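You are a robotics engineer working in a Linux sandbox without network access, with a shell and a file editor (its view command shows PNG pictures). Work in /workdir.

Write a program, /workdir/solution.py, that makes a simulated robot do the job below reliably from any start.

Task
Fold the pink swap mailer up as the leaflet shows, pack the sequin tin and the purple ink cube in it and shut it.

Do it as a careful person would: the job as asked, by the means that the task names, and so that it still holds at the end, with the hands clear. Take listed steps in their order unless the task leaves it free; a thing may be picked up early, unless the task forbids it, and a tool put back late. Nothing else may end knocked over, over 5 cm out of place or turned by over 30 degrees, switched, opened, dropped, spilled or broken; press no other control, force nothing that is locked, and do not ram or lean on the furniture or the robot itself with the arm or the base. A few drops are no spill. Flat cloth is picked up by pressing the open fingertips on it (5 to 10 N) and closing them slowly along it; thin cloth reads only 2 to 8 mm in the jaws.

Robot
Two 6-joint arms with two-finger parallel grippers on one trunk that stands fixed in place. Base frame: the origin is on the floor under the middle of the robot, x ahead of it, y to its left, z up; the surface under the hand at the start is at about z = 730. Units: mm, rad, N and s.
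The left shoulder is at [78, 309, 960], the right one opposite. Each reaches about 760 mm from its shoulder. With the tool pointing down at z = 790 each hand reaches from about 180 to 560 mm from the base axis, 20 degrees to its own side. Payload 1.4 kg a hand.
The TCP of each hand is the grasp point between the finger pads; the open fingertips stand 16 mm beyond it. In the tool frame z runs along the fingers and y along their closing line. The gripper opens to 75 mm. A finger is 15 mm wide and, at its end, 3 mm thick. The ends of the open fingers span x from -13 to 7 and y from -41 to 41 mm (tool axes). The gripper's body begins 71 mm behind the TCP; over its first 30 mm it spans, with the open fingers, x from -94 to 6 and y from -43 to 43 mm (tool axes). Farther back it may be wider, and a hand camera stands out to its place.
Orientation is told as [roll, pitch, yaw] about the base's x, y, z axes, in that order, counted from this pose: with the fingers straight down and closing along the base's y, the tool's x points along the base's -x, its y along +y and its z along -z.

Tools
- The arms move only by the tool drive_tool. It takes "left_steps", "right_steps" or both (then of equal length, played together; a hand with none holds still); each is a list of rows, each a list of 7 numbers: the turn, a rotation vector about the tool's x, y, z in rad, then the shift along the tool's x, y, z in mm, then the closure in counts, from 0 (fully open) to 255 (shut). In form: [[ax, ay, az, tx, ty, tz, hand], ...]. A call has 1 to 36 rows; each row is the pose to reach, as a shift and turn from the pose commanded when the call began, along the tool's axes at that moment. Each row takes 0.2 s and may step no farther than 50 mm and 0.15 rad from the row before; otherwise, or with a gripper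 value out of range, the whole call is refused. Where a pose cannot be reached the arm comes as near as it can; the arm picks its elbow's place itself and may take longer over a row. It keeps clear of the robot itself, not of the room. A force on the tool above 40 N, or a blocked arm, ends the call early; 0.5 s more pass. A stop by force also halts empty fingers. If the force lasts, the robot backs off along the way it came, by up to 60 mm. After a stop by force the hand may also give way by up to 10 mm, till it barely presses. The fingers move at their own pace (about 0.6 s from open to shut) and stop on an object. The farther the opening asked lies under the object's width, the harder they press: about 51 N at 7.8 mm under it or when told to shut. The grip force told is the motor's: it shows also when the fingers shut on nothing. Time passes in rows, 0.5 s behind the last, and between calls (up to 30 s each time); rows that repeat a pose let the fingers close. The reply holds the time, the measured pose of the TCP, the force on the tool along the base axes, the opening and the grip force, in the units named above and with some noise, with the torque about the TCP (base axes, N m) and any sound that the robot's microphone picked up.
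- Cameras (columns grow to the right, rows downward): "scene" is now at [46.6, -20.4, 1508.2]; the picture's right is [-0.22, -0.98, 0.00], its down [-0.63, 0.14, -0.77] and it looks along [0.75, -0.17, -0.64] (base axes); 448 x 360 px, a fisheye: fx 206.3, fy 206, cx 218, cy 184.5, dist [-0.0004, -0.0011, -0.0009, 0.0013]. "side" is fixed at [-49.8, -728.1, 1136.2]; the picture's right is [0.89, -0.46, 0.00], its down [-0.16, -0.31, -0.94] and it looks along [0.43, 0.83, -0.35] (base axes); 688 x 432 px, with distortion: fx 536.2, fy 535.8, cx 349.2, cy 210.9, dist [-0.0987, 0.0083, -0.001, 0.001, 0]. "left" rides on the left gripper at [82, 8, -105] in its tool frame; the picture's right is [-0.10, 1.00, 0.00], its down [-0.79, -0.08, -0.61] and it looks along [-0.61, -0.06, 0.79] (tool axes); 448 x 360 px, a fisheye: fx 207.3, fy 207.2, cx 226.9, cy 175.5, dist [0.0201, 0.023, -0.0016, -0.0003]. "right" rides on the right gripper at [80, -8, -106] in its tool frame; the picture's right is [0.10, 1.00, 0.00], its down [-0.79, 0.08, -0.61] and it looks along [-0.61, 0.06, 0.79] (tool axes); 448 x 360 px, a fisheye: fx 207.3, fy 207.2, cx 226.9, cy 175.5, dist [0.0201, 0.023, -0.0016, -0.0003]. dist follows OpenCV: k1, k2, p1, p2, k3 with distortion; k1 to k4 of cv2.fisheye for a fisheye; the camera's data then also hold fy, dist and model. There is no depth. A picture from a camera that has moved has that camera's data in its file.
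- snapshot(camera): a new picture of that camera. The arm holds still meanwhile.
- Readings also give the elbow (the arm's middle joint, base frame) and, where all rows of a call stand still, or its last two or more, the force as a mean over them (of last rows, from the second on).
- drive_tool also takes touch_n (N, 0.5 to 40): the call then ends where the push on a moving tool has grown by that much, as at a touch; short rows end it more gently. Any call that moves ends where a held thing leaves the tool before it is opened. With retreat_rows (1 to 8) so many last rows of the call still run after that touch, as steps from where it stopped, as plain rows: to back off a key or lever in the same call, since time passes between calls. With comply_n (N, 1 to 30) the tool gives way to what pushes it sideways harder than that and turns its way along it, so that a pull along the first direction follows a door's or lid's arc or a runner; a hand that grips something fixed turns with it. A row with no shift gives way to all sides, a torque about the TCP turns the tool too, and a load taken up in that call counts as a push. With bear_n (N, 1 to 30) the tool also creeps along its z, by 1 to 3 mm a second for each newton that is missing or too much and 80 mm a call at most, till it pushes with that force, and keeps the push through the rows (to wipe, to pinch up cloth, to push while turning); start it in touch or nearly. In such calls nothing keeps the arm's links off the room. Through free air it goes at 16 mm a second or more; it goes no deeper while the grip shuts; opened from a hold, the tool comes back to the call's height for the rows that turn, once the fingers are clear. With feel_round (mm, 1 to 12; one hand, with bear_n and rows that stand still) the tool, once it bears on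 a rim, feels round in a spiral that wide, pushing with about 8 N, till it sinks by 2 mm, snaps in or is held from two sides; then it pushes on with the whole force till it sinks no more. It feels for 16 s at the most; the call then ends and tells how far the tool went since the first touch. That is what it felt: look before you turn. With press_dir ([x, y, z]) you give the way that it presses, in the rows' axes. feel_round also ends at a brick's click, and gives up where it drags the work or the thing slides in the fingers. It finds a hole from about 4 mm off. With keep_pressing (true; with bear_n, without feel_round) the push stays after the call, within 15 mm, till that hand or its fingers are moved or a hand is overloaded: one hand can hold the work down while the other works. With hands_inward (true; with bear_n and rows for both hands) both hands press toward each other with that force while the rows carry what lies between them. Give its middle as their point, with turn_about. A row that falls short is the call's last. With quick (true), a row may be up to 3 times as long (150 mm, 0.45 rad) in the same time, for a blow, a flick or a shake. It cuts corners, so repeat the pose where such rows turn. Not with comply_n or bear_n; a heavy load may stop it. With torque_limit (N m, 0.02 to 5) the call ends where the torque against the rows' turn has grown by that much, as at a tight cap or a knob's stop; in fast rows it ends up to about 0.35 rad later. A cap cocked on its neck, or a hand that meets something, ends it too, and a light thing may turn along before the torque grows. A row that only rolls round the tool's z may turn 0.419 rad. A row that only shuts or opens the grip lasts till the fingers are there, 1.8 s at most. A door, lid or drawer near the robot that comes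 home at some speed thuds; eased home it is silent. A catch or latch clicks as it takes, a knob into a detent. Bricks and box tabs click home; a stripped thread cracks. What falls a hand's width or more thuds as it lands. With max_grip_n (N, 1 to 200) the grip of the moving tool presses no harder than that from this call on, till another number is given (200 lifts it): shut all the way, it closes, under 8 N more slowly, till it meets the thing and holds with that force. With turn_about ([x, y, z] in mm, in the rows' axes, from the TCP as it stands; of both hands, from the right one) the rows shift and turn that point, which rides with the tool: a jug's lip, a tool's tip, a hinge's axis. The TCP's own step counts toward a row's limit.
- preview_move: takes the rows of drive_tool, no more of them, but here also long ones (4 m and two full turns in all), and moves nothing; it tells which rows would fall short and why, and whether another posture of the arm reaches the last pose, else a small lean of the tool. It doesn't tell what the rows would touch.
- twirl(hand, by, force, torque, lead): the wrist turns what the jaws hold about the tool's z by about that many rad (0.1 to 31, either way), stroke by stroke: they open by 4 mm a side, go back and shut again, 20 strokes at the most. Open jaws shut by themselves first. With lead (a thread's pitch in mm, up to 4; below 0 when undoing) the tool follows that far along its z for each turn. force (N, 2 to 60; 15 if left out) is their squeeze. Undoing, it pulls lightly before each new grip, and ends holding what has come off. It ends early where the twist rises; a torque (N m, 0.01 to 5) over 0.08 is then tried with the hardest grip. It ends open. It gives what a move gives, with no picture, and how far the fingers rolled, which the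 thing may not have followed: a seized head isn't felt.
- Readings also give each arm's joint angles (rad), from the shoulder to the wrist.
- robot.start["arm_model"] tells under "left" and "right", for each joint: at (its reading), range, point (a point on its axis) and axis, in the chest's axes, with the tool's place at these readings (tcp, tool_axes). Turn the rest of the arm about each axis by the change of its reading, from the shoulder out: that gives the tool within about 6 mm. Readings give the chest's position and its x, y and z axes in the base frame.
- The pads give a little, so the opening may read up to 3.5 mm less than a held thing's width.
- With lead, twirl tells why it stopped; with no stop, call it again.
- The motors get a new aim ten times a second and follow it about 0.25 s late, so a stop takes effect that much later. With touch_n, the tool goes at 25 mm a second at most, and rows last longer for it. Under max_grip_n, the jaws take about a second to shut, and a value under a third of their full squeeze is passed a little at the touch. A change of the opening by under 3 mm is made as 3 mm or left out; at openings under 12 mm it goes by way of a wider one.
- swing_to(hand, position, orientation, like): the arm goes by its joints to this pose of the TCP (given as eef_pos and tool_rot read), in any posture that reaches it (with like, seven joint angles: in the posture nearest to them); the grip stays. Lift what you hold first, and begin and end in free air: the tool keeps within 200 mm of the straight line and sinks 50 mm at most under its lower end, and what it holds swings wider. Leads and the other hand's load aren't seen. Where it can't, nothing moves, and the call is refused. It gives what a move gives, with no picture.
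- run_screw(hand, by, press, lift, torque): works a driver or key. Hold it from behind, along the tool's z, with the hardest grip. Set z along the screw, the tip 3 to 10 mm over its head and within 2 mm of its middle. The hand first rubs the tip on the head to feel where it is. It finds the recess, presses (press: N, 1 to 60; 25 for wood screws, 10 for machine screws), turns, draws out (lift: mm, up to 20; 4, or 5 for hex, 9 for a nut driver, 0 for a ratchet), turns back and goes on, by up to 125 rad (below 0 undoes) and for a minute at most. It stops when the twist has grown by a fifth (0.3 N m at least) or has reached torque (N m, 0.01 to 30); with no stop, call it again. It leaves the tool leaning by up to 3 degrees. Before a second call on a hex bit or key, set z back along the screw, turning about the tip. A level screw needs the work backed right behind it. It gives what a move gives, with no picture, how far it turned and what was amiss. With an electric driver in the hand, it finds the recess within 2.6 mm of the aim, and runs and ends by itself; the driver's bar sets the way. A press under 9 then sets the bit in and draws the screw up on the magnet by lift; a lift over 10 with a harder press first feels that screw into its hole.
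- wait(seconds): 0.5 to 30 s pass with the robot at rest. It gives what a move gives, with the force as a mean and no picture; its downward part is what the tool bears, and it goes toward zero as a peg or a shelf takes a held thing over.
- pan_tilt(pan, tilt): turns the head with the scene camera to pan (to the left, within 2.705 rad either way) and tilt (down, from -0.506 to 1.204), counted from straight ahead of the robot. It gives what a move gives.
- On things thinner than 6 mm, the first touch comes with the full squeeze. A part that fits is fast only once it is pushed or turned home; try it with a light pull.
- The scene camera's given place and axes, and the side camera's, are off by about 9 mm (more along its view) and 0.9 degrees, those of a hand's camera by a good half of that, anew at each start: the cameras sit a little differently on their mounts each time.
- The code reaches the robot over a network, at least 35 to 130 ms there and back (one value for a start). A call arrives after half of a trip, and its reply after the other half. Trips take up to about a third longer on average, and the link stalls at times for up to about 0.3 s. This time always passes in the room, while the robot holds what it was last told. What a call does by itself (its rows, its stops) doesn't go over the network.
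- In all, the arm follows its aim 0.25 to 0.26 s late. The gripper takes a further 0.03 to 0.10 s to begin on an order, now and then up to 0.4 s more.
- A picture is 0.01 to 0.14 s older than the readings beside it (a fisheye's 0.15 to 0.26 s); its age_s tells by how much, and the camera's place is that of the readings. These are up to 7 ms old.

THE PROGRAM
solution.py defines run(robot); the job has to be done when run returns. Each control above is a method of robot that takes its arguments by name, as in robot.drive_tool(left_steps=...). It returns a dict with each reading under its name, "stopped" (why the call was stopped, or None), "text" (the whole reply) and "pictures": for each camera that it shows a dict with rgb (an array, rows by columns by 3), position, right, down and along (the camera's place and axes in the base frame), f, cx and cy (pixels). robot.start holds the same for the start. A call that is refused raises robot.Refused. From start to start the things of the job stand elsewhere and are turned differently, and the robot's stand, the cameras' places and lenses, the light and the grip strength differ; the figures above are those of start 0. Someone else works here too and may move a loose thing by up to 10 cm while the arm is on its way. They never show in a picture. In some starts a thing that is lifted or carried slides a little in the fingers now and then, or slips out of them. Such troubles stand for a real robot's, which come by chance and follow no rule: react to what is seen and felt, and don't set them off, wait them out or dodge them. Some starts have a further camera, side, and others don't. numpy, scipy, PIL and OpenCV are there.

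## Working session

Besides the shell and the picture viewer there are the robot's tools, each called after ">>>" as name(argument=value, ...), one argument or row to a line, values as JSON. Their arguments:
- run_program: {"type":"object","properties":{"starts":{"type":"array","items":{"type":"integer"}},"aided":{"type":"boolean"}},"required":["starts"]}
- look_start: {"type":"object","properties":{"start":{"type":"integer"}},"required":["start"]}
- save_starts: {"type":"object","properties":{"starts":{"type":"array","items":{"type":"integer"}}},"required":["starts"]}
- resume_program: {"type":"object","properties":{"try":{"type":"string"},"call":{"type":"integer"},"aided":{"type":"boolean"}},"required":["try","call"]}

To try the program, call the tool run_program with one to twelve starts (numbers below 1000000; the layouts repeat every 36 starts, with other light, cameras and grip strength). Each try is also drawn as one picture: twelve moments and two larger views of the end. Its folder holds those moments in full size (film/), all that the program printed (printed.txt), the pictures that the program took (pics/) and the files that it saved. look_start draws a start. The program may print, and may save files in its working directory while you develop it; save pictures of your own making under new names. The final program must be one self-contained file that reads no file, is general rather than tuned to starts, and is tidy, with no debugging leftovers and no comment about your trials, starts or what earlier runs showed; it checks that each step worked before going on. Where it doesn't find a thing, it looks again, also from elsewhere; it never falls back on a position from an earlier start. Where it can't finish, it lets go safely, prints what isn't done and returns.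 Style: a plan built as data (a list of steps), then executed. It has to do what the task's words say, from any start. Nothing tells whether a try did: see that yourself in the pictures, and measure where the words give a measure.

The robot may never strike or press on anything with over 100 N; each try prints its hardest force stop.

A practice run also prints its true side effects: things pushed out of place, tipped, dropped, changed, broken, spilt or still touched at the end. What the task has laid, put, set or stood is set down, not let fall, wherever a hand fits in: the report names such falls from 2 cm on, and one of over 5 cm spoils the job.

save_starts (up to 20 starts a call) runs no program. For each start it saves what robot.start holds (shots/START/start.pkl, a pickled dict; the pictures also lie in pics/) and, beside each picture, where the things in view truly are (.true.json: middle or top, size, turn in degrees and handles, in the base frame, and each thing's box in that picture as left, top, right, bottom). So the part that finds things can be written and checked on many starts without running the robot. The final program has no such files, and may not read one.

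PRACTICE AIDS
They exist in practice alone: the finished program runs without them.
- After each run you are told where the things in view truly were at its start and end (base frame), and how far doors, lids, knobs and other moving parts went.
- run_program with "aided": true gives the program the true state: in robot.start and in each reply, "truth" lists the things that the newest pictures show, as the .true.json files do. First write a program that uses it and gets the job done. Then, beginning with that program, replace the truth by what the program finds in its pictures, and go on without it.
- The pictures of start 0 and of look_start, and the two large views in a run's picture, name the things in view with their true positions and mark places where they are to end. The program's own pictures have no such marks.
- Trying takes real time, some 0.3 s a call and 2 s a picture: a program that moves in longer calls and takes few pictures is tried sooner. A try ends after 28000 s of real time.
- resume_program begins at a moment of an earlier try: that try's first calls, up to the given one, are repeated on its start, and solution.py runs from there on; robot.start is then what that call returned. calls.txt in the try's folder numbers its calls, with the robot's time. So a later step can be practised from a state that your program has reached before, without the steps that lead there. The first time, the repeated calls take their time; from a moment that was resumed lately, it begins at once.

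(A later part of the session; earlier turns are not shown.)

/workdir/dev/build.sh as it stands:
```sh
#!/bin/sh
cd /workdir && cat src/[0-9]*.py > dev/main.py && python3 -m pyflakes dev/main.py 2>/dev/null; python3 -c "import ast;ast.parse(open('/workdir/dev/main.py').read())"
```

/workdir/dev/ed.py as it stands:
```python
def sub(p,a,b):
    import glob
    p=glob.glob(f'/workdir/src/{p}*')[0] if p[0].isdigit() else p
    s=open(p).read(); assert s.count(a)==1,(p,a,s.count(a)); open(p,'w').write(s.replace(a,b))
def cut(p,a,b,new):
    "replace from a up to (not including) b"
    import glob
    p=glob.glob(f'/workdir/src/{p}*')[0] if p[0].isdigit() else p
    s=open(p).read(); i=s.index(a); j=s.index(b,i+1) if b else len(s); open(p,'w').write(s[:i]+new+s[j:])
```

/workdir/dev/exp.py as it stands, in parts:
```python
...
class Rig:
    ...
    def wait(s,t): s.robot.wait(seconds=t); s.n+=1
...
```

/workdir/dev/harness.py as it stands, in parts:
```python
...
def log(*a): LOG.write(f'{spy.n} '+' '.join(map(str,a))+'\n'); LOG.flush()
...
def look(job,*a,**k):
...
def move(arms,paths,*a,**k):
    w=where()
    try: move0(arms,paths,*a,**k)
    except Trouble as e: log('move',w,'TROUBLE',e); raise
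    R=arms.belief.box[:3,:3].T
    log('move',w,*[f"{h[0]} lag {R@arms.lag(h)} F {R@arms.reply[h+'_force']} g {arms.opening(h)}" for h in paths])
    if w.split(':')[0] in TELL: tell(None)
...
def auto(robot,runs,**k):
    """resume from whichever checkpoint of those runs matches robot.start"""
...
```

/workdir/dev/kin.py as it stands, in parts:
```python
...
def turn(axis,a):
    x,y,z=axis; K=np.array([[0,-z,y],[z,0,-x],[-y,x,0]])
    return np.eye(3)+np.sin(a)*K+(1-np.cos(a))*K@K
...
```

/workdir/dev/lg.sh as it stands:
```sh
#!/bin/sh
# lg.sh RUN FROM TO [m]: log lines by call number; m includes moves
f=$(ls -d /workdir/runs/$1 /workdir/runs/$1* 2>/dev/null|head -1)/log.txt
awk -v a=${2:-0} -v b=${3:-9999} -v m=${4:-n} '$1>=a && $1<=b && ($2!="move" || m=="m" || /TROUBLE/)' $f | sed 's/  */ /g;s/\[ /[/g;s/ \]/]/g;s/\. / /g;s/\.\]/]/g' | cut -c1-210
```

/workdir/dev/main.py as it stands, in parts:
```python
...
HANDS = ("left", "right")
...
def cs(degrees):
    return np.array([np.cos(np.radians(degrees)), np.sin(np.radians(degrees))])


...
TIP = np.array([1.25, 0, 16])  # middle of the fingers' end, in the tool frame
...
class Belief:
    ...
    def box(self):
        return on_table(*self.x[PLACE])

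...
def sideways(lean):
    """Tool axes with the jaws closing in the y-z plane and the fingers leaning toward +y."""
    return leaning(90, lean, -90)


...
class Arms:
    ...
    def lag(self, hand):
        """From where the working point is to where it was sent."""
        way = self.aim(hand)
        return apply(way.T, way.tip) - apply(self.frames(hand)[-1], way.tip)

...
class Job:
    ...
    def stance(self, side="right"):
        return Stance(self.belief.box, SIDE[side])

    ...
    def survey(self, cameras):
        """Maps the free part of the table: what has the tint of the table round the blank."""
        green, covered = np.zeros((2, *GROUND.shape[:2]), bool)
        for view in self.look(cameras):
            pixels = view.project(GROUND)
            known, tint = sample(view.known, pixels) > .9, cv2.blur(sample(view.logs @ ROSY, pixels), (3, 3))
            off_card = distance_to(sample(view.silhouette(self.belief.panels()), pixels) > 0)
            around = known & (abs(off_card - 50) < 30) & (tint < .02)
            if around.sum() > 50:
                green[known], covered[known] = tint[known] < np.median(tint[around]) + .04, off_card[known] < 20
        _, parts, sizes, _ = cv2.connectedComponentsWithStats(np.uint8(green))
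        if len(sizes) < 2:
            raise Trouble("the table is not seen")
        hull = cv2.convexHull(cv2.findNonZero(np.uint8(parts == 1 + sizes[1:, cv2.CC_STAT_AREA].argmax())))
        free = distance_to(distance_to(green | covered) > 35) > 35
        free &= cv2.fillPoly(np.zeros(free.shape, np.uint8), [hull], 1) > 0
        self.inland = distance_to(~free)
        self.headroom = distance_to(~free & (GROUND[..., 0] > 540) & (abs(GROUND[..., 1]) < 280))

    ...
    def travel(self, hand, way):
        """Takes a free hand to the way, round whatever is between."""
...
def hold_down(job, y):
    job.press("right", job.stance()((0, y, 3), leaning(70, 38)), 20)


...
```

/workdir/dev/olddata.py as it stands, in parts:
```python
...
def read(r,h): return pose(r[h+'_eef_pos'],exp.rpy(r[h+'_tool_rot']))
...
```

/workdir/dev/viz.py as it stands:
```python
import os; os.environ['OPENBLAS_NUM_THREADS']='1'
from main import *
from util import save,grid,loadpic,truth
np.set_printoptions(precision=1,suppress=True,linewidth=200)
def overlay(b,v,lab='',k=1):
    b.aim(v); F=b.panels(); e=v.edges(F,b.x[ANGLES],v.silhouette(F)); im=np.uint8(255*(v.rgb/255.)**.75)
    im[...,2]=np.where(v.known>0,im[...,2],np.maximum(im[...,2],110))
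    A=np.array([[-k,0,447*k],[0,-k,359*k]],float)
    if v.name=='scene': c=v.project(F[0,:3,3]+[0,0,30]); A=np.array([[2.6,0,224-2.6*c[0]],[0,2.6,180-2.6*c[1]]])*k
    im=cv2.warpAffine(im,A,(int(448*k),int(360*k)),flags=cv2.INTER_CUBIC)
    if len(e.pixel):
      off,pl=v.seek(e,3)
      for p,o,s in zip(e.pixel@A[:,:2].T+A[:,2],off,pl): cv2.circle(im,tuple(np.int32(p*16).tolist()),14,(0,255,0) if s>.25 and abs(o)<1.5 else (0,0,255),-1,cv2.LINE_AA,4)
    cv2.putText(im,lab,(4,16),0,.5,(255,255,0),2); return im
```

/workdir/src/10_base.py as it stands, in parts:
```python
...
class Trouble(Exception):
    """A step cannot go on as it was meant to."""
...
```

View /tmp/a.jpg

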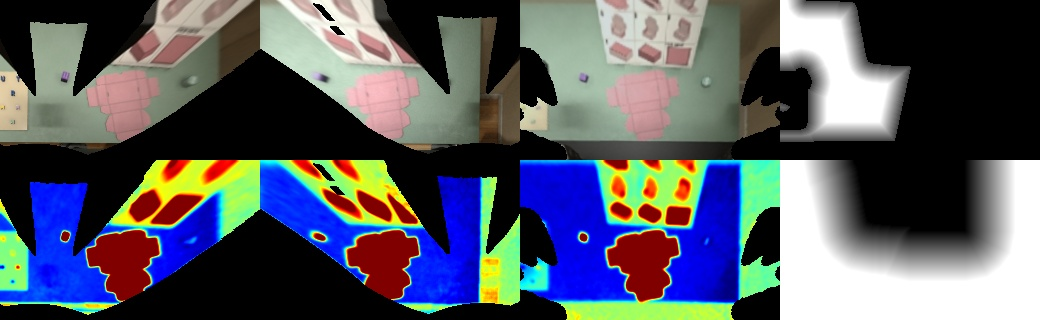

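```bash
cd /workdir; python3 - <<'EOF'
import sys; sys.path.insert(0,'dev')
from ed import *
sub('70','''        _, parts, sizes, _ = cv2.connectedComponentsWithStats(np.uint8(green))
        if len(sizes) < 2:
            raise Trouble("the table is not seen")
        hull = cv2.convexHull(cv2.findNonZero(np.uint8(parts == 1 + sizes[1:, cv2.CC_STAT_AREA].argmax())))
''','''        if not green.any():
            raise Trouble("the table is not seen")
        parts = cv2.connectedComponents(np.uint8(green | covered))[1]
        hull = cv2.convexHull(cv2.findNonZero(np.uint8(green & (parts == np.bincount(parts[green]).argmax()))))
''')
EOF
sh dev/build.sh; sh dev/lg.sh 085_start234 0 400 m | grep -v "swing\|see " | tail -90
```

```text
0 STEP 0 find the mailer
5 look survey:921 s [1.0] [379 64 -42] d [2.5 10.3 -0.1] 
5 STEP 1 calibrate the left arm
9 look calibrate:1071 l [1.0] [375 60 -42] d [-0.8 6.2 -0.2] 
12 look calibrate:1071 l [0.99] [375 59 -42] d [-1.1 5 -0.1] 
15 look calibrate:1071 l [1.0] [373 60 -42] d [-3 6.1 0.2] 
18 look calibrate:1071 l [0.97] [372 60 -42] d [-3.6 5.9 0.3] 
21 look calibrate:1071 l [0.91] [373 59 -42] d [-3.1 5.2 0.3] 
22 STEP 2 calibrate the right arm
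27 look calibrate:1071 r [0.99] [372 55 -42] d [-4.3 0.8 0.2] 
30 look calibrate:1071 r [1.0] [370 57 -42] d [-6.4 2.5 -0.2] 
33 look calibrate:1071 r [1.0] [373 56 -42] d [-3.5 2.1 0.3] 
36 look calibrate:1071 r [0.99] [371 56 -42] d [-4.6 1.6 0.1] 
39 look calibrate:1071 r [0.98] [372 56 -42] d [-4.5 1.9 0.1] 
40 STEP 3 choose a place to work
44 look survey:921 lrs [0.99] [370 56 -42] d [-5.7 2.4 0.1] 
44 STEP 4 stand the ink cube aside
51 STEP 5 stand the sequin tin aside
60 move take:1199 r lag [0.5 -0.5 -1] F [-0.2 -0.4 0.4] g 74.9
62 move set_down:1209 r lag [2.5 2 1.6] F [-0.3 0.4 -0.1] g 46.8
63 move set_down:1210 r lag [-0.5 -1.7 -1.1] F [-1.2 0.1 -0.6] g 46.8
65 move let_go:1008 r lag [1.3 -0.2 2] F [0.3 -0.1 -1.2] g 55.8
66 STEP 6 lay the blank out
68 look lay_out:1119 s [1.0] [371 56 -42] d [-5.4 2.4 0.1] 
71 move drag:1114 l lag [-1 0 0.4] F [0.3 -0.2 -1.3] g 74.9 r lag [-1.1 -1.5 0.4] F [0.7 -0.5 0.2] g 74.5
74 look lay_out:1130 lr [0.97] [372 1 -42] d [-4.7 2.8 -0.2] 
77 move drag:1114 l lag [-1.5 0.1 0.4] F [0.7 0.3 -0.2] g 74.5 r lag [0.5 -1.5 1.3] F [0.4 1.4 0.1] g 74.5
80 look lay_out:1130 lr [0.99] [403 -3 4] d [-5.2 3.3 -0.2] 
80 STEP 7 calibrate the left arm at the bench
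83 look calibrate:1071 l [1.0] [404 -2 4] d [-4.5 3.8 -0.2] 
86 look calibrate:1071 l [0.99] [403 -2 4] d [-4.7 3.6 -0.3] 
89 look calibrate:1071 l [0.99] [404 -2 4] d [-4.5 4 -0.2] 
92 look calibrate:1071 l [1.0] [404 -2 4] d [-4.4 3.8 -0.2] 
93 STEP 8 calibrate the right arm at the bench
96 look calibrate:1071 r [0.95] [404 -2 4] d [-4.5 3.9 -0.2] 
99 look calibrate:1071 r [1.0] [404 -2 4] d [-4.5 4.1 -0.2] 
102 look calibrate:1071 r [1.0] [404 -2 4] d [-4.1 3.7 -0.2] 
105 look calibrate:1071 r [1.0] [404 -2 4] d [-4.1 4 -0.2] 
106 STEP 9 crease the front wall
110 look take_tuck:1301 lrs [0.99] [402 -2 4] d [-5.7 4.1 -0.2] 
112 move press:990 r lag [5.3 5.8 4.6] F [-1 0.7 18.6] g 0.0
115 look pry_tuck:1280 l [1.0] [403 -2 4] d [-5.2 4.1 -0.1] 
116 move pry_tuck:1281 l lag [-0.8 4.1 0.1] F [-0.6 3.6 2.5] g 38.2
117 move pry_tuck:1282 l lag [-1.6 15.4 5.8] F [0.4 -0.2 -0.2] g 37.4
118 move pry_tuck:1283 l lag [-0.4 -0.4 -2] F [0.1 0.1 0.1] g 37.4
121 look pry_tuck:1284 lr [0.96] [402 -3 4] d [-6.5 3 0.2] L=-0/0 
124 look pry_tuck:1280 l [0.99] [401 -3 4] d [-6.5 3.5 -0.1] L=0/0 
125 move pry_tuck:1281 l lag [-1.6 3.8 -0.4] F [1.3 3.4 3.3] g 38.2
126 move pry_tuck:1282 l lag [-1.3 14.9 7] F [-1.1 -0.1 -0.8] g 37.4
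127 move pry_tuck:1283 l lag [-1.3 0.9 -1.1] F [0.9 -0.4 0.2] g 37.4
130 look pry_tuck:1284 lr [0.96] [401 -3 4] d [-6.7 3.5 0.2] L=-0/0 
133 look pry_tuck:1280 l [1.0] [401 -2 4] d [-6.9 3.6 -0] L=0/0 
134 move pry_tuck:1281 l lag [-1.2 3.8 0] F [-1.5 4.8 3.8] g 38.2
135 move pry_tuck:1282 l lag [-0.4 14.4 5.4] F [0.5 -0.3 -1.3] g 37.4
136 move pry_tuck:1283 l lag [-0.5 -0.3 -2.7] F [1.1 -0.4 0.4] g 37.4
139 look pry_tuck:1284 lr [0.96] [401 -2 4] d [-6.8 3.8 0.2] L=-0/0 
142 look pry_tuck:1280 l [1.0] [401 -2 4] d [-7 3.7 0] L=0/0 
143 move pry_tuck:1281 l lag [-1.8 4 -0.7] F [1.8 3.5 3.7] g 38.2
144 move pry_tuck:1282 l lag [-1 14.9 7.6] F [1.5 0.8 -0.7] g 37.4
145 move pry_tuck:1283 l lag [-0.2 0.5 -1.6] F [0.5 0.8 0.5] g 37.4
148 look pry_tuck:1284 lr [0.99] [402 -2 4] d [-6.3 4.1 0.2] L=-0/0 
151 look pry_tuck:1280 l [0.99] [401 -2 4] d [-6.9 3.7 0.1] L=0/0 
152 move pry_tuck:1281 l lag [-0.9 3.9 -0.5] F [-0.6 4.4 2.3] g 38.2
153 move pry_tuck:1282 l lag [-2.3 15.6 5.7] F [-0.6 -0.3 -1] g 37.4
154 move pry_tuck:1283 l lag [-1 0.3 -2] F [0.8 -0.7 0.3] g 37.4
157 look pry_tuck:1284 lr [0.98] [402 -2 4] d [-6 4 0.4] L=-0/0 
160 look pry_tuck:1280 l [1.0] [401 -2 4] d [-6.9 3.7 0.1] L=-0/0 
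161 move pry_tuck:1281 l lag [-1.5 3.9 -0.5] F [-1.1 4.2 2.9] g 38.2
162 move pry_tuck:1282 l lag [-2.6 14.8 5.4] F [-1.9 0.1 0.2] g 37.4
163 move pry_tuck:1283 l lag [-0 1.2 -2.4] F [-1.9 0.6 -0.3] g 37.4
166 look pry_tuck:1284 lr [0.99] [402 -2 4] d [-6.1 4.1 0.3] L=-0/0 
168 move take_tuck:1316 l lag [-6 -14.8 -0.4] F [-0 7.7 4.1] g 49.7
168 PRINT crease the front wall: the finger has not got under the tuck
168 END sim 265 real 377 cpu 19 pics 58
```

```bash
cd /workdir; for r in runs/083*; do echo $r; grep -h "pry_tuck" $r/log.txt | sed 's/  */ /g;s/\[ /[/g;s/ \]/]/g;s/\. / /g;s/\.\]/]/g;s/pry_tuck:[0-9]*//' | cut -c1-100; done
```

```text
runs/083_start0
121 look  l [1.0] [384 -11 6] d [-1.6 5.3 0.5] 
122 move  l lag [-2.5 2.6 -0.2] F [-0.6 4.6 2.1] g 37.2
123 move  l lag [-1.8 14.1 6.7] F [-0.3 0.7 -1.4] g 36.9
124 move  l lag [-1.8 0.4 -0.6] F [0.5 0.2 0.4] g 36.9
127 look  lr [0.97] [382 -11 6] d [-4.2 4.9 0.7] L=4/5 
runs/083_start1
128 look  l [1.0] [399 -8 1] d [-4.7 4.5 0] 
129 move  l lag [-1 2.4 -0.5] F [-1.5 4.5 3.3] g 37.4
130 move  l lag [-1.6 12.4 7.6] F [-0.4 0 -1.1] g 37.0
131 move  l lag [-0.3 2.9 -1.7] F [0.7 -0.1 0.5] g 37.0
134 look  lr [0.92] [398 -9 1] d [-6.3 2.7 0.3] L=6/7 
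runs/083_start10
143 look  l [0.99] [400 -6 -0] d [-10.3 4.2 0.6] 
144 move  l lag [-0.5 3.5 0.2] F [-1.9 3.8 3.1] g 37.2
145 move  l lag [-0.2 12.9 7.7] F [-0.8 0.5 -1.4] g 36.9
146 move  l lag [0.1 0.8 -1.7] F [-1.6 -0 0.6] g 36.9
149 look  lr [0.95] [398 -7 -0] d [-12 2.8 0.8] L=5/5 
runs/083_start11
133 look  l [1.0] [401 -8 1] d [-6.9 -1.3 -1.1] 
134 move  l lag [-0.6 3.7 -0.7] F [0.7 4.4 2.3] g 37.1
135 move  l lag [-0.3 13.2 8] F [-0.5 0 0] g 37.0
136 move  l lag [-1 -1.1 -0.9] F [0.5 -0.1 0.5] g 37.0
139 look  lr [0.91] [399 -10 1] d [-8.7 -2.9 -0.9] L=4/5 
runs/083_start12
139 look  l [1.0] [392 -9 5] d [-10.5 5.6 0.8] 
140 move  l lag [-0.3 2.7 -0.9] F [0 3.6 2.2] g 37.4
141 move  l lag [-2.6 12.5 5.4] F [0.2 -0.7 -0.3] g 37.0
142 move  l lag [0.3 1.8 -1.2] F [1.5 -0.6 -0.5] g 37.0
145 look  lr [0.95] [389 -9 5] d [-12.9 5.7 1] L=3/4 
148 look  l [1.0] [390 -9 5] d [-12.3 5.6 0.8] L=4/4 
149 move  l lag [-0.3 2.8 -0.9] F [-1.4 3.8 1.7] g 37.4
150 move  l lag [-1 -1.8 3.7] F [-0.8 3 1.4] g 37.2
151 move  l lag [-0.7 1.1 -1.7] F [1.3 0.6 -0.1] g 37.0
154 look  lr [0.97] [389 -10 5] d [-12.8 5.5 1.2] L=14/15 
runs/083_start13
132 look  l [0.97] [400 -6 1] d [-10.6 7 0.1] 
133 move  l lag [-0.7 3 -0.2] F [-2.1 4.4 2.2] g 37.2
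134 move  l lag [-1.7 11.6 7.7] F [-1.7 0.7 0.3] g 37.0
135 move  l lag [-1.5 -0.2 -1.6] F [-0.3 -0.1 0.7] g 37.0
138 look  lr [0.89] [398 -6 1] d [-12.9 6.6 0.5] L=4/5 
runs/083_start14
115 look  l [1.0] [396 -8 5] d [0.6 1.5 0.3] 
116 move  l lag [-1.9 2.4 -0.4] F [0.6 3.7 3] g 37.3
117 move  l lag [-1.8 12.8 7.3] F [-1 1 -0.1] g 37.1
118 move  l lag [-1.4 1.2 -1.6] F [-0.1 -0.1 1.2] g 37.1
121 look  lr [0.94] [394 -10 6] d [-1.1 0.3 0.5] L=7/7 
runs/083_start20
116 look  l [0.99] [387 -3 6] d [-10.8 6.9 0.9] 
117 move  l lag [-2.1 3.2 -0.6] F [1.4 4 3.4] g 37.4
118 move  l lag [-2.1 13.7 6] F [-2.6 1.8 -0.6] g 37.0
119 move  l lag [-1.7 -0 -1.2] F [2.5 -0.6 0.5] g 37.0
122 look  lr [0.97] [385 -4 6] d [-12.9 6.1 1.1] L=-0/0 
125 look  l [0.99] [385 -4 6] d [-12.7 6.3 0.8] L=0/0 
126 move  l lag [-1.7 2.9 -0.5] F [-0.9 3.5 2.6] g 37.4
127 move  l lag [-2.3 14.5 6.9] F [-1.1 0.8 -0.6] g 37.0
128 move  l lag [-2.1 0.5 -1.8] F [1.9 -0.1 2.2] g 37.0
131 look  lr [0.98] [385 -3 6] d [-12.7 6.6 1.1] L=-0/0 
134 look  l [0.99] [385 -4 6] d [-13 6.3 1] L=0/0 
135 move  l lag [-2.3 3 -0.5] F [-1.4 5.1 2.8] g 37.4
136 move  l lag [-1.7 14.5 5.9] F [-0.6 -1 -1] g 37.0
137 move  l lag [-1.4 -0.1 -1.9] F [-1.3 -0.3 0.7] g 37.0
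140 look  lr [0.98] [386 -3 6] d [-12.4 6.9 1.2] L=-1/0 
143 look  l [0.99] [385 -4 6] d [-13.3 6.2 1] L=0/0 
144 move  l lag [-1.8 2.7 -0.4] F [-1.8 4.2 2.8] g 37.4
145 move  l lag [-3.5 12.8 6.6] F [-2.3 1 0.2] g 37.0
146 move  l lag [-1 0.6 -1.2] F [0.7 -0.5 0.7] g 37.0
149 look  lr [0.99] [385 -3 6] d [-12.8 6.7 1.1] L=3/4 
152 look  l [0.98] [385 -3 6] d [-13.2 6.7 1] L=4/4 
153 move  l lag [-3.1 3.4 -0.7] F [-0.4 5 1.3] g 37.4
154 move  l lag [-3.2 1.6 3.9] F [-1.1 3 0.9] g 37.2
155 move  l lag [-2.1 0 -1.8] F [0.4 0.2 1.2] g 37.0
158 look  lr [0.98] [385 -4 6] d [-12.5 6.4 1.2] L=16/16 
runs/083_start27
133 look  l [0.96] [425 -10 4] d [-14.4 1.9 -0.8] 
134 move  l lag [-0.8 3.6 0.6] F [-1.1 3.5 2.6] g 37.3
135 move  l lag [-1.6 13.4 8.7] F [-2.1 0.7 0.4] g 37.1
136 move  l lag [-2.6 0.1 -1.9] F [-1.5 0.1 0.5] g 37.1
139 look  lr [0.87] [421 -11 4] d [-17.8 1.1 -0.9] L=4/4 
runs/083_start3
146 look  l [0.99] [399 -10 6] d [-5.6 -2.7 -0.1] 
147 move  l lag [-1.3 2.5 -0.4] F [-0.6 4.6 3.6] g 37.4
148 move  l lag [-2.6 10.6 6.6] F [-1.9 0.6 -0.9] g 37.1
149 move  l lag [-1.2 1.8 -3.1] F [0.2 -0.1 1] g 37.1
152 look  lr [0.93] [399 -11 6] d [-6.4 -4.2 0] L=5/6 
runs/083_start34
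128 look  l [1.0] [397 -6 1] d [-7.9 -1.5 -0.4] 
129 move  l lag [-1.6 3.6 -0.9] F [-0.5 4.2 2.8] g 38.0
130 move  l lag [-2.1 10.8 8.2] F [-0.4 0.7 -0.4] g 37.7
131 move  l lag [-0.6 0.2 -0.7] F [0.3 -0.1 0.9] g 37.7
134 look  lr [0.93] [394 -7 1] d [-10.8 -0.7 -0.2] L=4/5 
runs/083_start5
120 look  l [1.0] [393 -13 7] d [-0.5 3.2 -0.3] 
121 move  l lag [-0.9 2 -0.6] F [-0.3 5.2 4.9] g 37.4
122 move  l lag [-5.6 13.5 6.3] F [-0.9 0.6 -0.2] g 37.1
123 move  l lag [0.6 2.1 -0.5] F [-2.2 0.3 0.6] g 37.1
126 look  lr [0.91] [391 -13 7] d [-2.9 3.1 -0.3] L=5/5 
```

```bash
cd /workdir; cat src/60_motion.py; sed -n 1,99p src/10_base.py; cat src/99_plan.py
```

```text
# ---------------------------------------------------------------- moving

# A pose of the fingers, the point on them that works, the force that it is to give, and the opening.
Way = namedtuple("Way", "T tip force gap", defaults=(TIP, np.zeros(3), None))
# The same for one row of a call, by joint angles.
Row = namedtuple("Row", "q tip force gap")


def leaning(toward, lean, roll=0):
    """Tool axes with the fingers leaning from straight down toward a compass direction."""
    return turn(Z, toward) @ turn(Y, -lean) @ turn(Z, roll) @ np.diag([-1., 1, -1])


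def sideways(lean):
    """Tool axes with the jaws closing in the y-z plane and the fingers leaning toward +y."""
    return leaning(90, lean, -90)


def jaws(closing, pointing):
    """Tool axes from the line along which the jaws close and the way that the fingers point."""
    z = unit(np.asarray(pointing, float))
    y = unit(closing - z * (z @ closing))
    return np.column_stack([np.cross(y, z), y, z])


def outward(hand, point):
    """The compass direction from the shoulder to the point."""
    return heading(point[:2] - SHOULDER[hand][:2])


class Stance:
    """Makes ways in a frame. They are written for the frame's right half; sign -1 mirrors them."""

    def __init__(self, frame, sign=1):
        self.frame, self.sign = frame, sign

    def __call__(self, point, axes, tip=TIP, force=(0, 0, 0), gap=None):
        mirror, flip = np.array([self.sign, 1, 1]), np.array([1, self.sign, 1])
        axes, tip, force = mirror[:, None] * axes * flip, flip * tip, mirror * force
        return Way(self.frame @ pose(mirror * point - axes @ tip, axes), tip, self.frame[:3, :3] @ force, gap)


over_table = Stance(on_table(0, 0))


def shifted(way, by):
    return way._replace(T=pose(by) @ way.T)


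def drawn_back(way, by):
    return shifted(way, -by * way.T[:3, 2])


class Arms:
    """Moves the true fingertips: it allows for the arms' errors, and bends their soft joints for a wanted force."""

    def __init__(self, robot, belief):
        self.robot, self.belief, self.reply = robot, belief, robot.start
        self.rows = {hand: Row(None, TIP, None, self.opening(hand)) for hand in HANDS}
        self.sent, self.clicks, self.still = {}, 0, False
        for hand in HANDS:
            self.start_afresh(hand)

    def start_afresh(self, hand):
        self.sent[hand] = self.reading(hand)
        self.rows[hand] = self.rows[hand]._replace(q=self.joints(hand), force=np.zeros(3))

    def reading(self, hand):
        axes = Rotation.from_euler("xyz", self.reply[hand + "_tool_rot"]).as_matrix() @ leaning(0, 0)
        return pose(self.reply[hand + "_eef_pos"], axes)

    def opening(self, hand):
        return self.reply[hand + "_finger_gap"]

    def joints(self, hand):
        return joints_for(hand, self.reading(hand))[0]

    def frames(self, hand, q=None):
        return arm_frames(hand, self.joints(hand) if q is None else q, self.belief.error(hand))

    def aim(self, hand, **changes):
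        """The way that the hand was last sent to."""
        q, *rest = self.rows[hand]
        return Way(self.frames(hand, q)[-1], *rest)._replace(**changes)

    def lag(self, hand):
        """From where the working point is to where it was sent."""
        way = self.aim(hand)
        return apply(way.T, way.tip) - apply(self.frames(hand)[-1], way.tip)

    def solve(self, hand, T):
        q, room = joints_for(hand, T)
        for _ in range(4):
            q, room = joints_for(hand, T @ inv(self.frames(hand, q)[-1]) @ arm_frames(hand, q)[-1])
        return q, room

    def reaches(self, hand, ways, spare=.05):
        for way in ways:
            q, room = self.solve(hand, way.T)
            if room < spare or gap_to_pedestal(arm_balls(arm_frames(hand, q))) < 25:
                return False
        return True

    def command(self, hand, row):
        frames = arm_frames(hand, row.q)
        q = row.q + levers(frames, apply(frames[-1], row.tip)) @ row.force / STIFFNESS
        return arm_frames(hand, np.clip(q, LIMITS[:, 0] + .01, LIMITS[:, 1] - .01))

    def drive(self, rows, hold=0, **options):
        rows = {hand: line + line[-1:] * hold for hand, line in rows.items()}
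        frames = {hand: [self.command(hand, row) for row in rows.get(hand, [self.rows[hand]])] for hand in HANDS}
        left, right = np.broadcast_arrays(*([arm_balls(F) for F in frames[hand]] for hand in HANDS))
        room = [min(gap_between(a, b, False), gap_to_pedestal(a), gap_to_pedestal(b)) for a, b in zip(left, right)]
        if min(room) < min(5, room[0] - 1):
            raise Trouble("an arm would come too near the robot itself")
        for first in range(0, len(left), 36):
            steps = {}
            for hand, line in rows.items():
                part = list(zip(frames[hand], line))[first:first + 36]
                moves = [(inv(self.sent[hand]) @ F[-1], row.gap) for F, row in part]
                steps[hand + "_steps"] = [[*rotvec(D[:3, :3]), *D[:3, 3], int(round(np.clip(255 - 3.4 * gap, 0, 255)))]
                                          for D, gap in moves]
            self.reply, self.still = self.robot.drive_tool(**steps, **options), False
            self.clicks += "click" in str(self.reply.get("heard"))
            last = min(first + 36, len(left)) - 1
            for hand, line in rows.items():
                self.sent[hand], self.rows[hand] = frames[hand][last][-1], line[last]
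            halted = [hand for hand in HANDS if self.reply["stopped"]
                      or any(key.startswith(hand + " hand out of reach") for key in self.reply)]
            for hand in halted:
                self.start_afresh(hand)
            if halted:
                raise Trouble(self.reply["stopped"] or f"the {halted[0]} hand fell short")

    def move(self, paths, speed=120, hold=0, **options):
        """Takes hands along straight lines through their ways, in step with each other."""
        last, rows = {hand: self.aim(hand) for hand in paths}, {hand: [] for hand in paths}
        for k in range(max(map(len, paths.values()))):
            goal = {hand: ways[min(k, len(ways) - 1)] for hand, ways in paths.items()}
            count = 1 + int(max(max(5 * norm(b.T[:3, 3] - a.T[:3, 3]) / speed, norm(b.force - a.force) / 2.5,
                                    norm(rotvec(a.T[:3, :3].T @ b.T[:3, :3])) / .12)
                                for a, b in zip(last.values(), goal.values())))
            for hand, b in goal.items():
                a = last[hand]
                last[hand] = b = b._replace(gap=a.gap if b.gap is None else b.gap)
                for t in np.arange(1, count + 1) / count:
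                    q, room = self.solve(hand, blend(a.T, b.T, t))
                    if room < -.03:
                        raise Trouble(f"the {hand} hand cannot reach there")
                    rows[hand].append(Row(q, b.tip, a.force + t * (b.force - a.force), a.gap + t * (b.gap - a.gap)))
        self.drive(rows, hold, **options)

    def swing(self, hand, legs):
        """Takes a free hand by its joints along legs: from a posture, to a posture, with an opening."""
        rows = [self.rows[hand]._replace(tip=TIP, force=np.zeros(3))]
        for start, end, gap in legs:
            if abs(gap - rows[-1].gap) > 3:
                rows += [rows[-1]] * 2 * (len(rows) > 1) + [rows[-1]._replace(gap=gap)]
            samples = [arm_frames(hand, q)[-1] for q in np.linspace(start, end, 9)]
            steps = [inv(A) @ B for A, B in zip(samples, samples[1:])]
            count = int(.99 + 8 * max(max(norm(D[:3, 3]) / 36, norm(rotvec(D[:3, :3])) / .135) for D in steps))
            rows += [rows[-1]._replace(q=q) for q in np.linspace(start, end, count + 1)[1:]]
        self.drive({hand: rows})

    def grip(self, hand, gap, force=200):
        self.drive({hand: [self.rows[hand]._replace(gap=gap)]}, hold=3, max_grip_n=force)
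        return self.opening(hand)

    def wait(self, seconds):
        self.reply, self.still = self.robot.wait(seconds=seconds), True

    def settle(self, hand, most=2):
        """Against springy card: changes the push, by a few N at most, till the working point is where it was sent."""
        for _ in range(2):
            row, lag = self.rows[hand], self.lag(hand)
            if norm(lag) < 2:
                break
            frames = arm_frames(hand, row.q)
            J = levers(frames, apply(frames[-1], row.tip))
            more = .85 * np.linalg.solve(J.T @ (J / STIFFNESS[:, None]), lag)
            self.drive({hand: [row._replace(force=row.force + more * min(1, most / norm(more)))]}, hold=1)


"""Folds a flat mailer into a box, packs a tin and an ink cube in it and shuts it.

The arms are soft and their readings are off, so one running estimate (Belief) holds the errors
of both arms and of the head camera together with the mailer's place and its 16 crease angles,
and every picture refines it. The job itself is the list PLAN at the end of this file.

Lengths are in mm, forces in N, joint angles in rad and all other angles in degrees. The mailer's
own frame lies under the middle of its base: x to its right, y to its back (the lid's side), z up.
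"""
import itertools
from collections import namedtuple
from functools import lru_cache, partial

import cv2
import numpy as np
from scipy.optimize import least_squares
from scipy.spatial.transform import Rotation

HANDS = ("left", "right")
SIDE = {"left": -1, "right": 1}
TABLE = 730.0
X, Y, Z = np.eye(3)
CELL = 5  # of the map of the table
GROUND = np.stack(np.broadcast_arrays(np.arange(100, 900, CELL)[:, None], np.arange(-650, 650, CELL), TABLE), -1)


class Trouble(Exception):
    """A step cannot go on as it was meant to."""


def first(choices, lack):
    for choice in choices:
        return choice
    raise Trouble(lack)


# ---------------------------------------------------------------- geometry

def pose(place=(0, 0, 0), axes=np.eye(3)):
    T = np.eye(4)
    T[:3, :3], T[:3, 3] = axes, place
    return T


def inv(T):
    return pose(-T[:3, :3].T @ T[:3, 3], T[:3, :3].T)


def apply(T, points):
    return np.asarray(points, float) @ T[:3, :3].T + T[:3, 3]


def spin(vector):
    return cv2.Rodrigues(np.asarray(vector, float))[0]


def turn(axis, degrees):
    return spin(axis * np.radians(degrees))


def rotvec(R):
    return Rotation.from_matrix(R).as_rotvec()


def blend(A, B, t):
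    axes = spin(t * rotvec(B[:3, :3] @ A[:3, :3].T)) @ A[:3, :3]
    return pose(A[:3, 3] + t * (B[:3, 3] - A[:3, 3]), axes)


def on_table(x, y, yaw=0):
    return pose((x, y, TABLE), turn(Z, yaw))


def cell(points):
    """The rows and columns of the table's map in which the points lie."""
    index = np.round((np.asarray(points)[..., :2] - GROUND[0, 0, :2]) / CELL).astype(int)
    return tuple(np.clip(index, 0, np.subtract(GROUND.shape[:2], 1)).T)


def cs(degrees):
    return np.array([np.cos(np.radians(degrees)), np.sin(np.radians(degrees))])


def heading(v):
    return np.degrees(np.arctan2(v[1], v[0]))


def wrap(degrees, period=360):
    return (degrees + period / 2) % period - period / 2


def norm(v):
    return np.linalg.norm(v, axis=-1)


def unit(v):
    return v / (norm(v)[..., None] + 1e-12)


# ---------------------------------------------------------------- the plan

Step = namedtuple("Step", "name action arguments check tries", defaults=((), None, 3))


def bent(crease, least):
    return lambda job: job.belief[crease] >= least


def locked(side):
    return lambda job: job.belief.settled.get(side + "_inner", 0) > 0


def turned(job):
    return abs(wrap(job.belief.x[2] + 90)) < 35


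def packed(thing):
    def shown(view, belief):
        tint = view.logs @ thing.tint
        tint = view.known * (tint - cv2.mean(tint, view.silhouette(belief.panels()) * (view.known > 0))[0])
        patches = cv2.erode(sample(tint, view.project(GROUND + thing.height * Z)), np.ones((4, 4)))
        return patches[(abs(apply(inv(belief.box), GROUND)[..., :2]) < (62, 36)).all(2)].max() > .14

    def check(job):
        job.retire()
        return any(shown(view, job.belief) for view in job.look())
    return check


PLAN = [
    Step("find the mailer", find_mailer),
    Step("calibrate the left arm", calibrate, ("left", (.2, .4, .6, .8, 1))),
    Step("calibrate the right arm", calibrate, ("right", (.2, .4, .6, .8, 1))),
    Step("choose a place to work", choose_bench),
    Step("stand the ink cube aside", put_aside, (CUBE,)),
    Step("stand the sequin tin aside", put_aside, (TIN,)),
    Step("lay the blank out", lay_out),
    Step("calibrate the left arm at the bench", calibrate, ("left", (1, 1, 1, 1))),
    Step("calibrate the right arm at the bench", calibrate, ("right", (1, 1, 1, 1))),
    Step("crease the front wall", crease_front, (), bent("front", 11), 5),
    Step("crease the back wall", crease_back, (), bent("back", 22)),
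    Step("raise the back wall", raise_back, (), bent("back", 91)),
    Step("raise the front wall and turn it to the robot", turn_mailer, (), turned),
    Step("fold the right back ear in", fold_ear, ("right", "back"), bent("right_back_ear", 65)),
    Step("fold the right front ear in", fold_ear, ("right", "front"), bent("right_front_ear", 65)),
    Step("fold the left back ear in", fold_ear, ("left", "back"), bent("left_back_ear", 65)),
    Step("fold the left front ear in", fold_ear, ("left", "front"), bent("left_front_ear", 65)),
    Step("roll the left side wall over and lock it", roll_side, ("left",), locked("left")),
    Step("roll the right side wall over and lock it", roll_side, ("right",), locked("right")),
    Step("fold the right wing", fold_wing, ("right",), bent("right_wing", 86)),
    Step("fold the left wing", fold_wing, ("left",), bent("left_wing", 86)),
    Step("fold the tuck flap", fold_tuck, (), bent("tuck", 62)),
    Step("make room in front of the mailer", make_room),
    Step("pack the sequin tin", pack, (TIN, 25), packed(TIN), 4),
    Step("pack the ink cube", pack, (CUBE, -28), packed(CUBE), 4),
    Step("bend the lid forward", bend_lid, (), bent("lid", -3)),
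    Step("shut the lid", shut, (), bent("lid", 82)),
]


def carry_out(job, step):
    """Tries a step till its check holds. Returns what is amiss, or None."""
    amiss, upset = None, False
    for job.attempt in range(step.tries):
        try:
            if upset:
                job.free_hands()
                if job.found:
                    job.look(shift=15, sweep=45)
            if not (upset and step.check and step.check(job)):
                step.action(job, *step.arguments)
            if step.check is None or step.check(job):
                return None
            amiss, upset = "it did not come out as it should", False
        except (Trouble, job.robot.Refused) as trouble:
            amiss, upset = str(trouble), True
        print(f"{step.name}: {amiss}")
    return amiss


def run(robot):
    job = Job(robot)
    for index, step in enumerate(PLAN):
        if carry_out(job, step):
            print("Not done:", "; ".join(left.name for left in PLAN[index:]))
            break
    else:
        print("The mailer is folded, packed and shut.")
    try:
        job.free_hands()
    except (Trouble, robot.Refused) as trouble:
        print(f"The hands are not clear: {trouble}")
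```

```bash
cd /workdir; cat > solution.py <<'EOF'
import sys; sys.path.insert(0,'/workdir/dev')
import harness
from harness import *
def probe(job,lean=-2,tilt=0,yaw=0,N=4,press=3,gap=37.5,x=0,speed=100,top=13):
    A=turn(Z,yaw)@turn(Y,tilt)@sideways(lean)
    def pad(angle, reach=141, pinch=0, lift=0):
        force = lift * cs(angle + 90) - pinch * cs(angle)
        return job.stance()((x, *(reach * cs(angle) + (99.4, 0))), A, TIP + (gap/2-.25) * Y, (0, *force), gap=gap)
    a=job.arms
    job.travel("left", pad(8, 149))
    a.move({"left": [pad(0, 147), pad(0, 147, 0, -press), pad(0, 141, N, -press)]}, speed=40)
    l0=(job.belief.box[:3,:3].T@a.lag('left'))[1]
    a.move({"left": [pad(g, 141, N, .45) for g in (0, 3, top)]}, speed=speed)
    t0=a.reply['t']; L=[]
    for k in range(9):
        L.append((job.belief.box[:3,:3].T@a.lag('left'))[1]-l0)
        if L[-1]>1.4*N: break
        a.wait(.5)
    harness.log('PROBE',dict(lean=lean,tilt=tilt,yaw=yaw,N=N,press=press,gap=gap,speed=speed),'held %.1f'%(a.reply['t']-t0),np.round(L[:1]+L[-1:]))
    a.move({"left": [pad(top), pad(top, 160)]})
def ex(job):
    for k,v in enumerate([{},dict(N=6),dict(N=8),dict(lean=-7),dict(lean=2),dict(lean=5),dict(press=8),dict(tilt=4,yaw=4),dict(tilt=4,yaw=-4),dict(tilt=-4,yaw=4),dict(tilt=-4,yaw=-4),dict(gap=75),dict(speed=30),dict(N=2.5),{}]):
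        probe(job,**v)
        if k%3==2: job.look(HANDS,lid=(0,30))
def run(robot): harness.auto(robot,'085_start234',first=99,extra=lambda job:(job.look(),hold_down(job,62),ex(job)))
EOF
```

```text
(no output)
```

>>> resume_program(
  try="085_start234",
  call=106,
  aided=true,
)

```text
start 234: the program ran to its end; ended at 324 s after 108 calls; force stops 0; side effects: swap box back is still touched; picture: runs/086_start234/film.png
truly, at the start (base frame, mm): pink swap mailer middle [376.0, 54.0, 731.0], turned -42.0 degrees; sequin tin middle [362.0, -210.0, 739.0], turned -15.0 degrees; pink swap mailer inside top [378.0, 57.0, 732.0], turned -42.0 degrees; purple ink cube middle [563.0, 340.0, 739.0], turned 92.0 degrees; pink swap mailer front wall middle [326.0, -2.0, 731.0], turned to 0.0 degrees (shut 90.0, open 0.0); teal pennant middle [332.0, 635.0, 738.0], turned -90.0 degrees; pink swap mailer right front ear middle [401.0, -68.0, 731.0], turned to -0.0 degrees (shut 90.0, open 0.0); purple pennant middle [402.0, 610.0, 738.0], turned -90.0 degrees; pink swap mailer right outer wall middle [454.0, -17.0, 731.0], turned to -0.0 degrees (shut 90.0, open 0.0); pink swap mailer right wall top middle [473.0, -34.0, 731.0], turned to -0.0 degrees (shut 90.0, open 0.0); pink swap mailer left front ear middle [252.0, 66.0, 731.0], turned to -0.0 degrees (shut 90.0, open 0.0); yellow pennant middle [402.0, 685.0, 738.0], turned -90.0 degrees; pink swap mailer right inner wall middle [492.0, -51.0, 731.0], turned to -0.0 degrees (shut 90.0, open 0.0); pink pennant middle [332.0, 735.0, 738.0], turned -90.0 degrees; letter r sticker middle [472.0, 635.0, 738.0], turned -90.0 degrees; beige release board middle [437.0, 682.0, 732.0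], turned -90.0 degrees
truly, at the end (base frame, mm): pink swap mailer middle [409.0, -6.0, 731.0], turned 4.0 degrees; sequin tin middle [315.0, -290.0, 739.0], turned 16.0 degrees; pink swap mailer inside top [408.0, -2.0, 732.0], turned 4.0 degrees; purple ink cube middle [563.0, 340.0, 739.0], turned 92.0 degrees; pink swap mailer back wall middle [404.0, 69.0, 731.0], turned to 0.0 degrees (shut 90.0, open 0.0); pink swap mailer tuck flap middle [394.0, 213.0, 732.0], turned to 1.3 degrees (shut 90.0, open 0.0); pink swap mailer lid middle [399.0, 142.0, 731.0], turned to 0.0 degrees (shut 90.0, open 0.0); pink swap mailer left back ear middle [304.0, 60.0, 731.0], turned to 0.0 degrees (shut 90.0, open 0.0); pink swap mailer right back ear middle [504.0, 74.0, 731.0], turned to 0.1 degrees (shut 90.0, open 0.0); pink swap mailer left outer wall middle [304.0, -13.0, 731.0], turned to 0.0 degrees (shut 90.0, open 0.0); pink swap mailer right outer wall middle [513.0, 1.0, 731.0], turned to 0.0 degrees (shut 90.0, open 0.0); pink swap mailer front wall middle [413.0, -81.0, 731.0], turned to -0.0 degrees (shut 90.0, open 0.0); pink swap mailer left lid wing middle [309.0, 138.0, 731.0], turned to 0.1 degrees (shut 90.0, open 0.0); pink swap mailer right lid wing middle [488.0, 150.0, 731.0], turned to 0.0 degrees (shut 90.0, open 0.0); pink swap mailer left wall top middle [278.0, -15.0, 731.0], turned to -0.0 degrees (shut 90.0, open 0.0); pink swap mailer right wall top middle [540.0, 2.0, 731.0], turned to -0.0 degrees (shut 90.0, open 0.0)
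truly, parts that move: pink swap mailer front wall turns from 90 (shut) to 0 (open) degrees: 0 at the start, 0 to 0 on the way, -0 at the end; pink swap mailer right front ear turns from 90 (shut) to 0 (open) degrees: -0 at the start, -0 to -0 on the way, 0 at the end; pink swap mailer right outer wall turns from 90 (shut) to 0 (open) degrees: -0 at the start, -0 to -0 on the way, 0 at the end; pink swap mailer right wall top turns from 90 (shut) to 0 (open) degrees: -0 at the start, -0 to -0 on the way, -0 at the end; pink swap mailer left front ear turns from 90 (shut) to 0 (open) degrees: -0 at the start, -0 to -0 on the way, 0 at the end; pink swap mailer right inner wall turns from 90 (shut) to 0 (open) degrees: -0 at the start, -0 to -0 on the way, 0 at the end; pink swap mailer left outer wall turns from 90 (shut) to 0 (open) degrees: -0 at the start, -0 to -0 on the way, 0 at the end; pink swap mailer left lid wing turns from 90 (shut) to 0 (open) degrees: 0 at the start, 0 to 0.1 on the way, 0.1 at the end
resume 085_start234 ck_106.pkl 0.66
```

```bash
cd /workdir; sh dev/lg.sh 086 0 999
```

```text
110 look <lambda>:25 lrs [0.99] [402 -2 4] d [-5.6 4.1 -0.2] 
115 PROBE {'lean': -2, 'tilt': 0, 'yaw': 0, 'N': 4, 'press': 3, 'gap': 37.5, 'speed': 100} held 0.0 [11 11]
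128 PROBE {'lean': -2, 'tilt': 0, 'yaw': 0, 'N': 6, 'press': 3, 'gap': 37.5, 'speed': 100} held 10.0 [-1 -1]
132 PROBE {'lean': -2, 'tilt': 0, 'yaw': 0, 'N': 8, 'press': 3, 'gap': 37.5, 'speed': 100} held 0.0 [24 24]
136 look ex:24 lr [0.95] [401 -3 4] d [-7.3 2.6 0.1] L=-0/0 
148 PROBE {'lean': -7, 'tilt': 0, 'yaw': 0, 'N': 4, 'press': 3, 'gap': 37.5, 'speed': 100} held 9.9 [-1 -1]
152 PROBE {'lean': 2, 'tilt': 0, 'yaw': 0, 'N': 4, 'press': 3, 'gap': 37.5, 'speed': 100} held 0.0 [8 8]
156 PROBE {'lean': 5, 'tilt': 0, 'yaw': 0, 'N': 4, 'press': 3, 'gap': 37.5, 'speed': 100} held 0.0 [16 16]
160 look ex:24 lr [0.95] [401 -3 4] d [-7.4 3.3 0.1] L=-1/0 
163 PROBE {'lean': -2, 'tilt': 0, 'yaw': 0, 'N': 4, 'press': 8, 'gap': 37.5, 'speed': 100} held 0.0 [19 19]
167 PROBE {'lean': -2, 'tilt': 4, 'yaw': 4, 'N': 4, 'press': 3, 'gap': 37.5, 'speed': 100} held 0.0 [13 13]
171 PROBE {'lean': -2, 'tilt': 4, 'yaw': -4, 'N': 4, 'press': 3, 'gap': 37.5, 'speed': 100} held 0.0 [15 15]
175 look ex:24 lr [0.96] [400 -3 4] d [-7.7 3 0.1] L=-0/0 
178 PROBE {'lean': -2, 'tilt': -4, 'yaw': 4, 'N': 4, 'press': 3, 'gap': 37.5, 'speed': 100} held 0.0 [15 15]
182 PROBE {'lean': -2, 'tilt': -4, 'yaw': -4, 'N': 4, 'press': 3, 'gap': 37.5, 'speed': 100} held 0.0 [14 14]
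195 PROBE {'lean': -2, 'tilt': 0, 'yaw': 0, 'N': 4, 'press': 3, 'gap': 75, 'speed': 100} held 9.9 [-1 -1]
199 look ex:24 lr [0.98] [401 -3 4] d [-8 3 0] L=-0/0 
202 PROBE {'lean': -2, 'tilt': 0, 'yaw': 0, 'N': 4, 'press': 3, 'gap': 37.5, 'speed': 30} held 0.0 [14 14]
206 PROBE {'lean': -2, 'tilt': 0, 'yaw': 0, 'N': 2.5, 'press': 3, 'gap': 37.5, 'speed': 100} held 0.0 [8 8]
210 PROBE {'lean': -2, 'tilt': 0, 'yaw': 0, 'N': 4, 'press': 3, 'gap': 37.5, 'speed': 100} held 0.0 [12 12]
214 look ex:24 lr [0.97] [401 -3 4] d [-7.6 2.9 0.2] L=-0/0 
214 END sim 324 real 227 cpu 4 pics 13
```

```bash
cd /workdir; python3 - <<'EOF'
s=open('solution.py').read()
i=s.index("    t0=a.reply"); 
s=s[:i]+'''    held=(job.belief.box[:3,:3].T@a.lag('left'))[1]-l0<1.4*N
    a.move({"left": [pad(top), pad(top, 160)]})
    return int(held)
def ex(job):
    for gap in (37.5,75):
      for N in (4,6):
        R=[f"{lean}:"+''.join(str(probe(job,lean=lean,N=N,gap=gap,x=x)) for x in (0,8)) for lean in (1,-2,-5,-8,-12,-18,-25)]
        harness.log('PROBE',gap,N,*R)
        job.look(['left'],lid=(0,30))
def run(robot): harness.auto(robot,'08[35]',first=99,extra=lambda job:(job.look(),hold_down(job,62),ex(job)))
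'''
open('solution.py','w').write(s)
EOF
grep -h "STEP 9" runs/083_start{20,12,0,34}/log.txt
```

```text
107 STEP 9 crease the front wall
130 STEP 9 crease the front wall
112 STEP 9 crease the front wall
119 STEP 9 crease the front wall
```

>>> resume_program(
  try="085_start234",
  call=106,
  aided=true,
)

```text
start 234: the program ran to its end; ended at 545 s after 238 calls; force stops 0; side effects: swap box back is still touched; picture: runs/087_start234/film.png
truly, at the start (base frame, mm): pink swap mailer middle [376.0, 54.0, 731.0], turned -42.0 degrees; sequin tin middle [362.0, -210.0, 739.0], turned -15.0 degrees; pink swap mailer inside top [378.0, 57.0, 732.0], turned -42.0 degrees; purple ink cube middle [563.0, 340.0, 739.0], turned 92.0 degrees; pink swap mailer front wall middle [326.0, -2.0, 731.0], turned to 0.0 degrees (shut 90.0, open 0.0); teal pennant middle [332.0, 635.0, 738.0], turned -90.0 degrees; pink swap mailer right front ear middle [401.0, -68.0, 731.0], turned to -0.0 degrees (shut 90.0, open 0.0); purple pennant middle [402.0, 610.0, 738.0], turned -90.0 degrees; pink swap mailer right outer wall middle [454.0, -17.0, 731.0], turned to -0.0 degrees (shut 90.0, open 0.0); pink swap mailer right wall top middle [473.0, -34.0, 731.0], turned to -0.0 degrees (shut 90.0, open 0.0); pink swap mailer left front ear middle [252.0, 66.0, 731.0], turned to -0.0 degrees (shut 90.0, open 0.0); yellow pennant middle [402.0, 685.0, 738.0], turned -90.0 degrees; pink swap mailer right inner wall middle [492.0, -51.0, 731.0], turned to -0.0 degrees (shut 90.0, open 0.0); pink pennant middle [332.0, 735.0, 738.0], turned -90.0 degrees; letter r sticker middle [472.0, 635.0, 738.0], turned -90.0 degrees; beige release board middle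 [437.0, 682.0, 732.0], turned -90.0 degrees
truly, at the end (base frame, mm): pink swap mailer middle [409.0, -8.0, 731.0], turned 4.0 degrees; sequin tin middle [315.0, -290.0, 739.0], turned 16.0 degrees; pink swap mailer inside top [409.0, -4.0, 732.0], turned 4.0 degrees; purple ink cube middle [563.0, 340.0, 739.0], turned 92.0 degrees; pink swap mailer back wall middle [404.0, 67.0, 731.0], turned to 0.0 degrees (shut 90.0, open 0.0); pink swap mailer tuck flap middle [395.0, 212.0, 732.0], turned to 1.1 degrees (shut 90.0, open 0.0); pink swap mailer lid middle [399.0, 141.0, 731.0], turned to 0.1 degrees (shut 90.0, open 0.0); pink swap mailer left back ear middle [304.0, 59.0, 731.0], turned to 0.0 degrees (shut 90.0, open 0.0); pink swap mailer right back ear middle [504.0, 72.0, 731.0], turned to 0.1 degrees (shut 90.0, open 0.0); pink swap mailer left outer wall middle [304.0, -14.0, 731.0], turned to 0.0 degrees (shut 90.0, open 0.0); pink swap mailer right outer wall middle [514.0, -1.0, 731.0], turned to 0.0 degrees (shut 90.0, open 0.0); pink swap mailer front wall middle [414.0, -82.0, 731.0], turned to -0.0 degrees (shut 90.0, open 0.0); pink swap mailer right lid wing middle [489.0, 149.0, 731.0], turned to 0.2 degrees (shut 90.0, open 0.0); pink swap mailer left lid wing middle [309.0, 137.0, 731.0], turned to 0.2 degrees (shut 90.0, open 0.0); pink swap mailer left wall top middle [278.0, -16.0, 731.0], turned to -0.0 degrees (shut 90.0, open 0.0); pink swap mailer right wall top middle [540.0, 1.0, 731.0], turned to -0.0 degrees (shut 90.0, open 0.0)
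truly, parts that move: pink swap mailer front wall turns from 90 (shut) to 0 (open) degrees: 0 at the start, 0 to 0 on the way, -0 at the end; pink swap mailer right front ear turns from 90 (shut) to 0 (open) degrees: -0 at the start, -0 to -0 on the way, -0 at the end; pink swap mailer right outer wall turns from 90 (shut) to 0 (open) degrees: -0 at the start, -0 to -0 on the way, 0 at the end; pink swap mailer right wall top turns from 90 (shut) to 0 (open) degrees: -0 at the start, -0 to -0 on the way, -0 at the end; pink swap mailer left front ear turns from 90 (shut) to 0 (open) degrees: -0 at the start, -0 to -0 on the way, 0 at the end; pink swap mailer right inner wall turns from 90 (shut) to 0 (open) degrees: -0 at the start, -0 to -0 on the way, -0 at the end; pink swap mailer tuck flap turns from 90 (shut) to 0 (open) degrees: 0 at the start, -0.1 to 4 on the way, 1.1 at the end; pink swap mailer left lid wing turns from 90 (shut) to 0 (open) degrees: 0.1 at the start, 0.1 to 0.3 on the way, 0.2 at the end
resume 085_start234 ck_106.pkl 0.66
```

```bash
cd /workdir; sh dev/lg.sh 087 0 999
```

```text
110 look <lambda>:23 lrs [0.99] [402 -2 4] d [-5.6 4 -0.2] 
168 PROBE 37.5 4 1:00 -2:00 -5:11 -8:11 -12:11 -18:01 -25:00
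170 look ex:22 l [0.99] [403 -2 4] d [-4.9 4.4 -0.3] L=0/0 
226 PROBE 37.5 6 1:10 -2:00 -5:11 -8:11 -12:11 -18:01 -25:00
228 look ex:22 l [1.0] [404 -1 4] d [-5.3 5.6 -0.1] L=0/0 
284 PROBE 75 4 1:00 -2:11 -5:11 -8:11 -12:11 -18:11 -25:10
286 look ex:22 l [0.99] [403 -3 4] d [-5.6 4 -0.2] L=0/0 
342 PROBE 75 6 1:00 -2:11 -5:11 -8:11 -12:11 -18:10 -25:00
344 look ex:22 l [0.97] [404 -3 4] d [-4.7 5.4 -0.2] L=0/0 
344 END sim 545 real 558 cpu 8 pics 7
```

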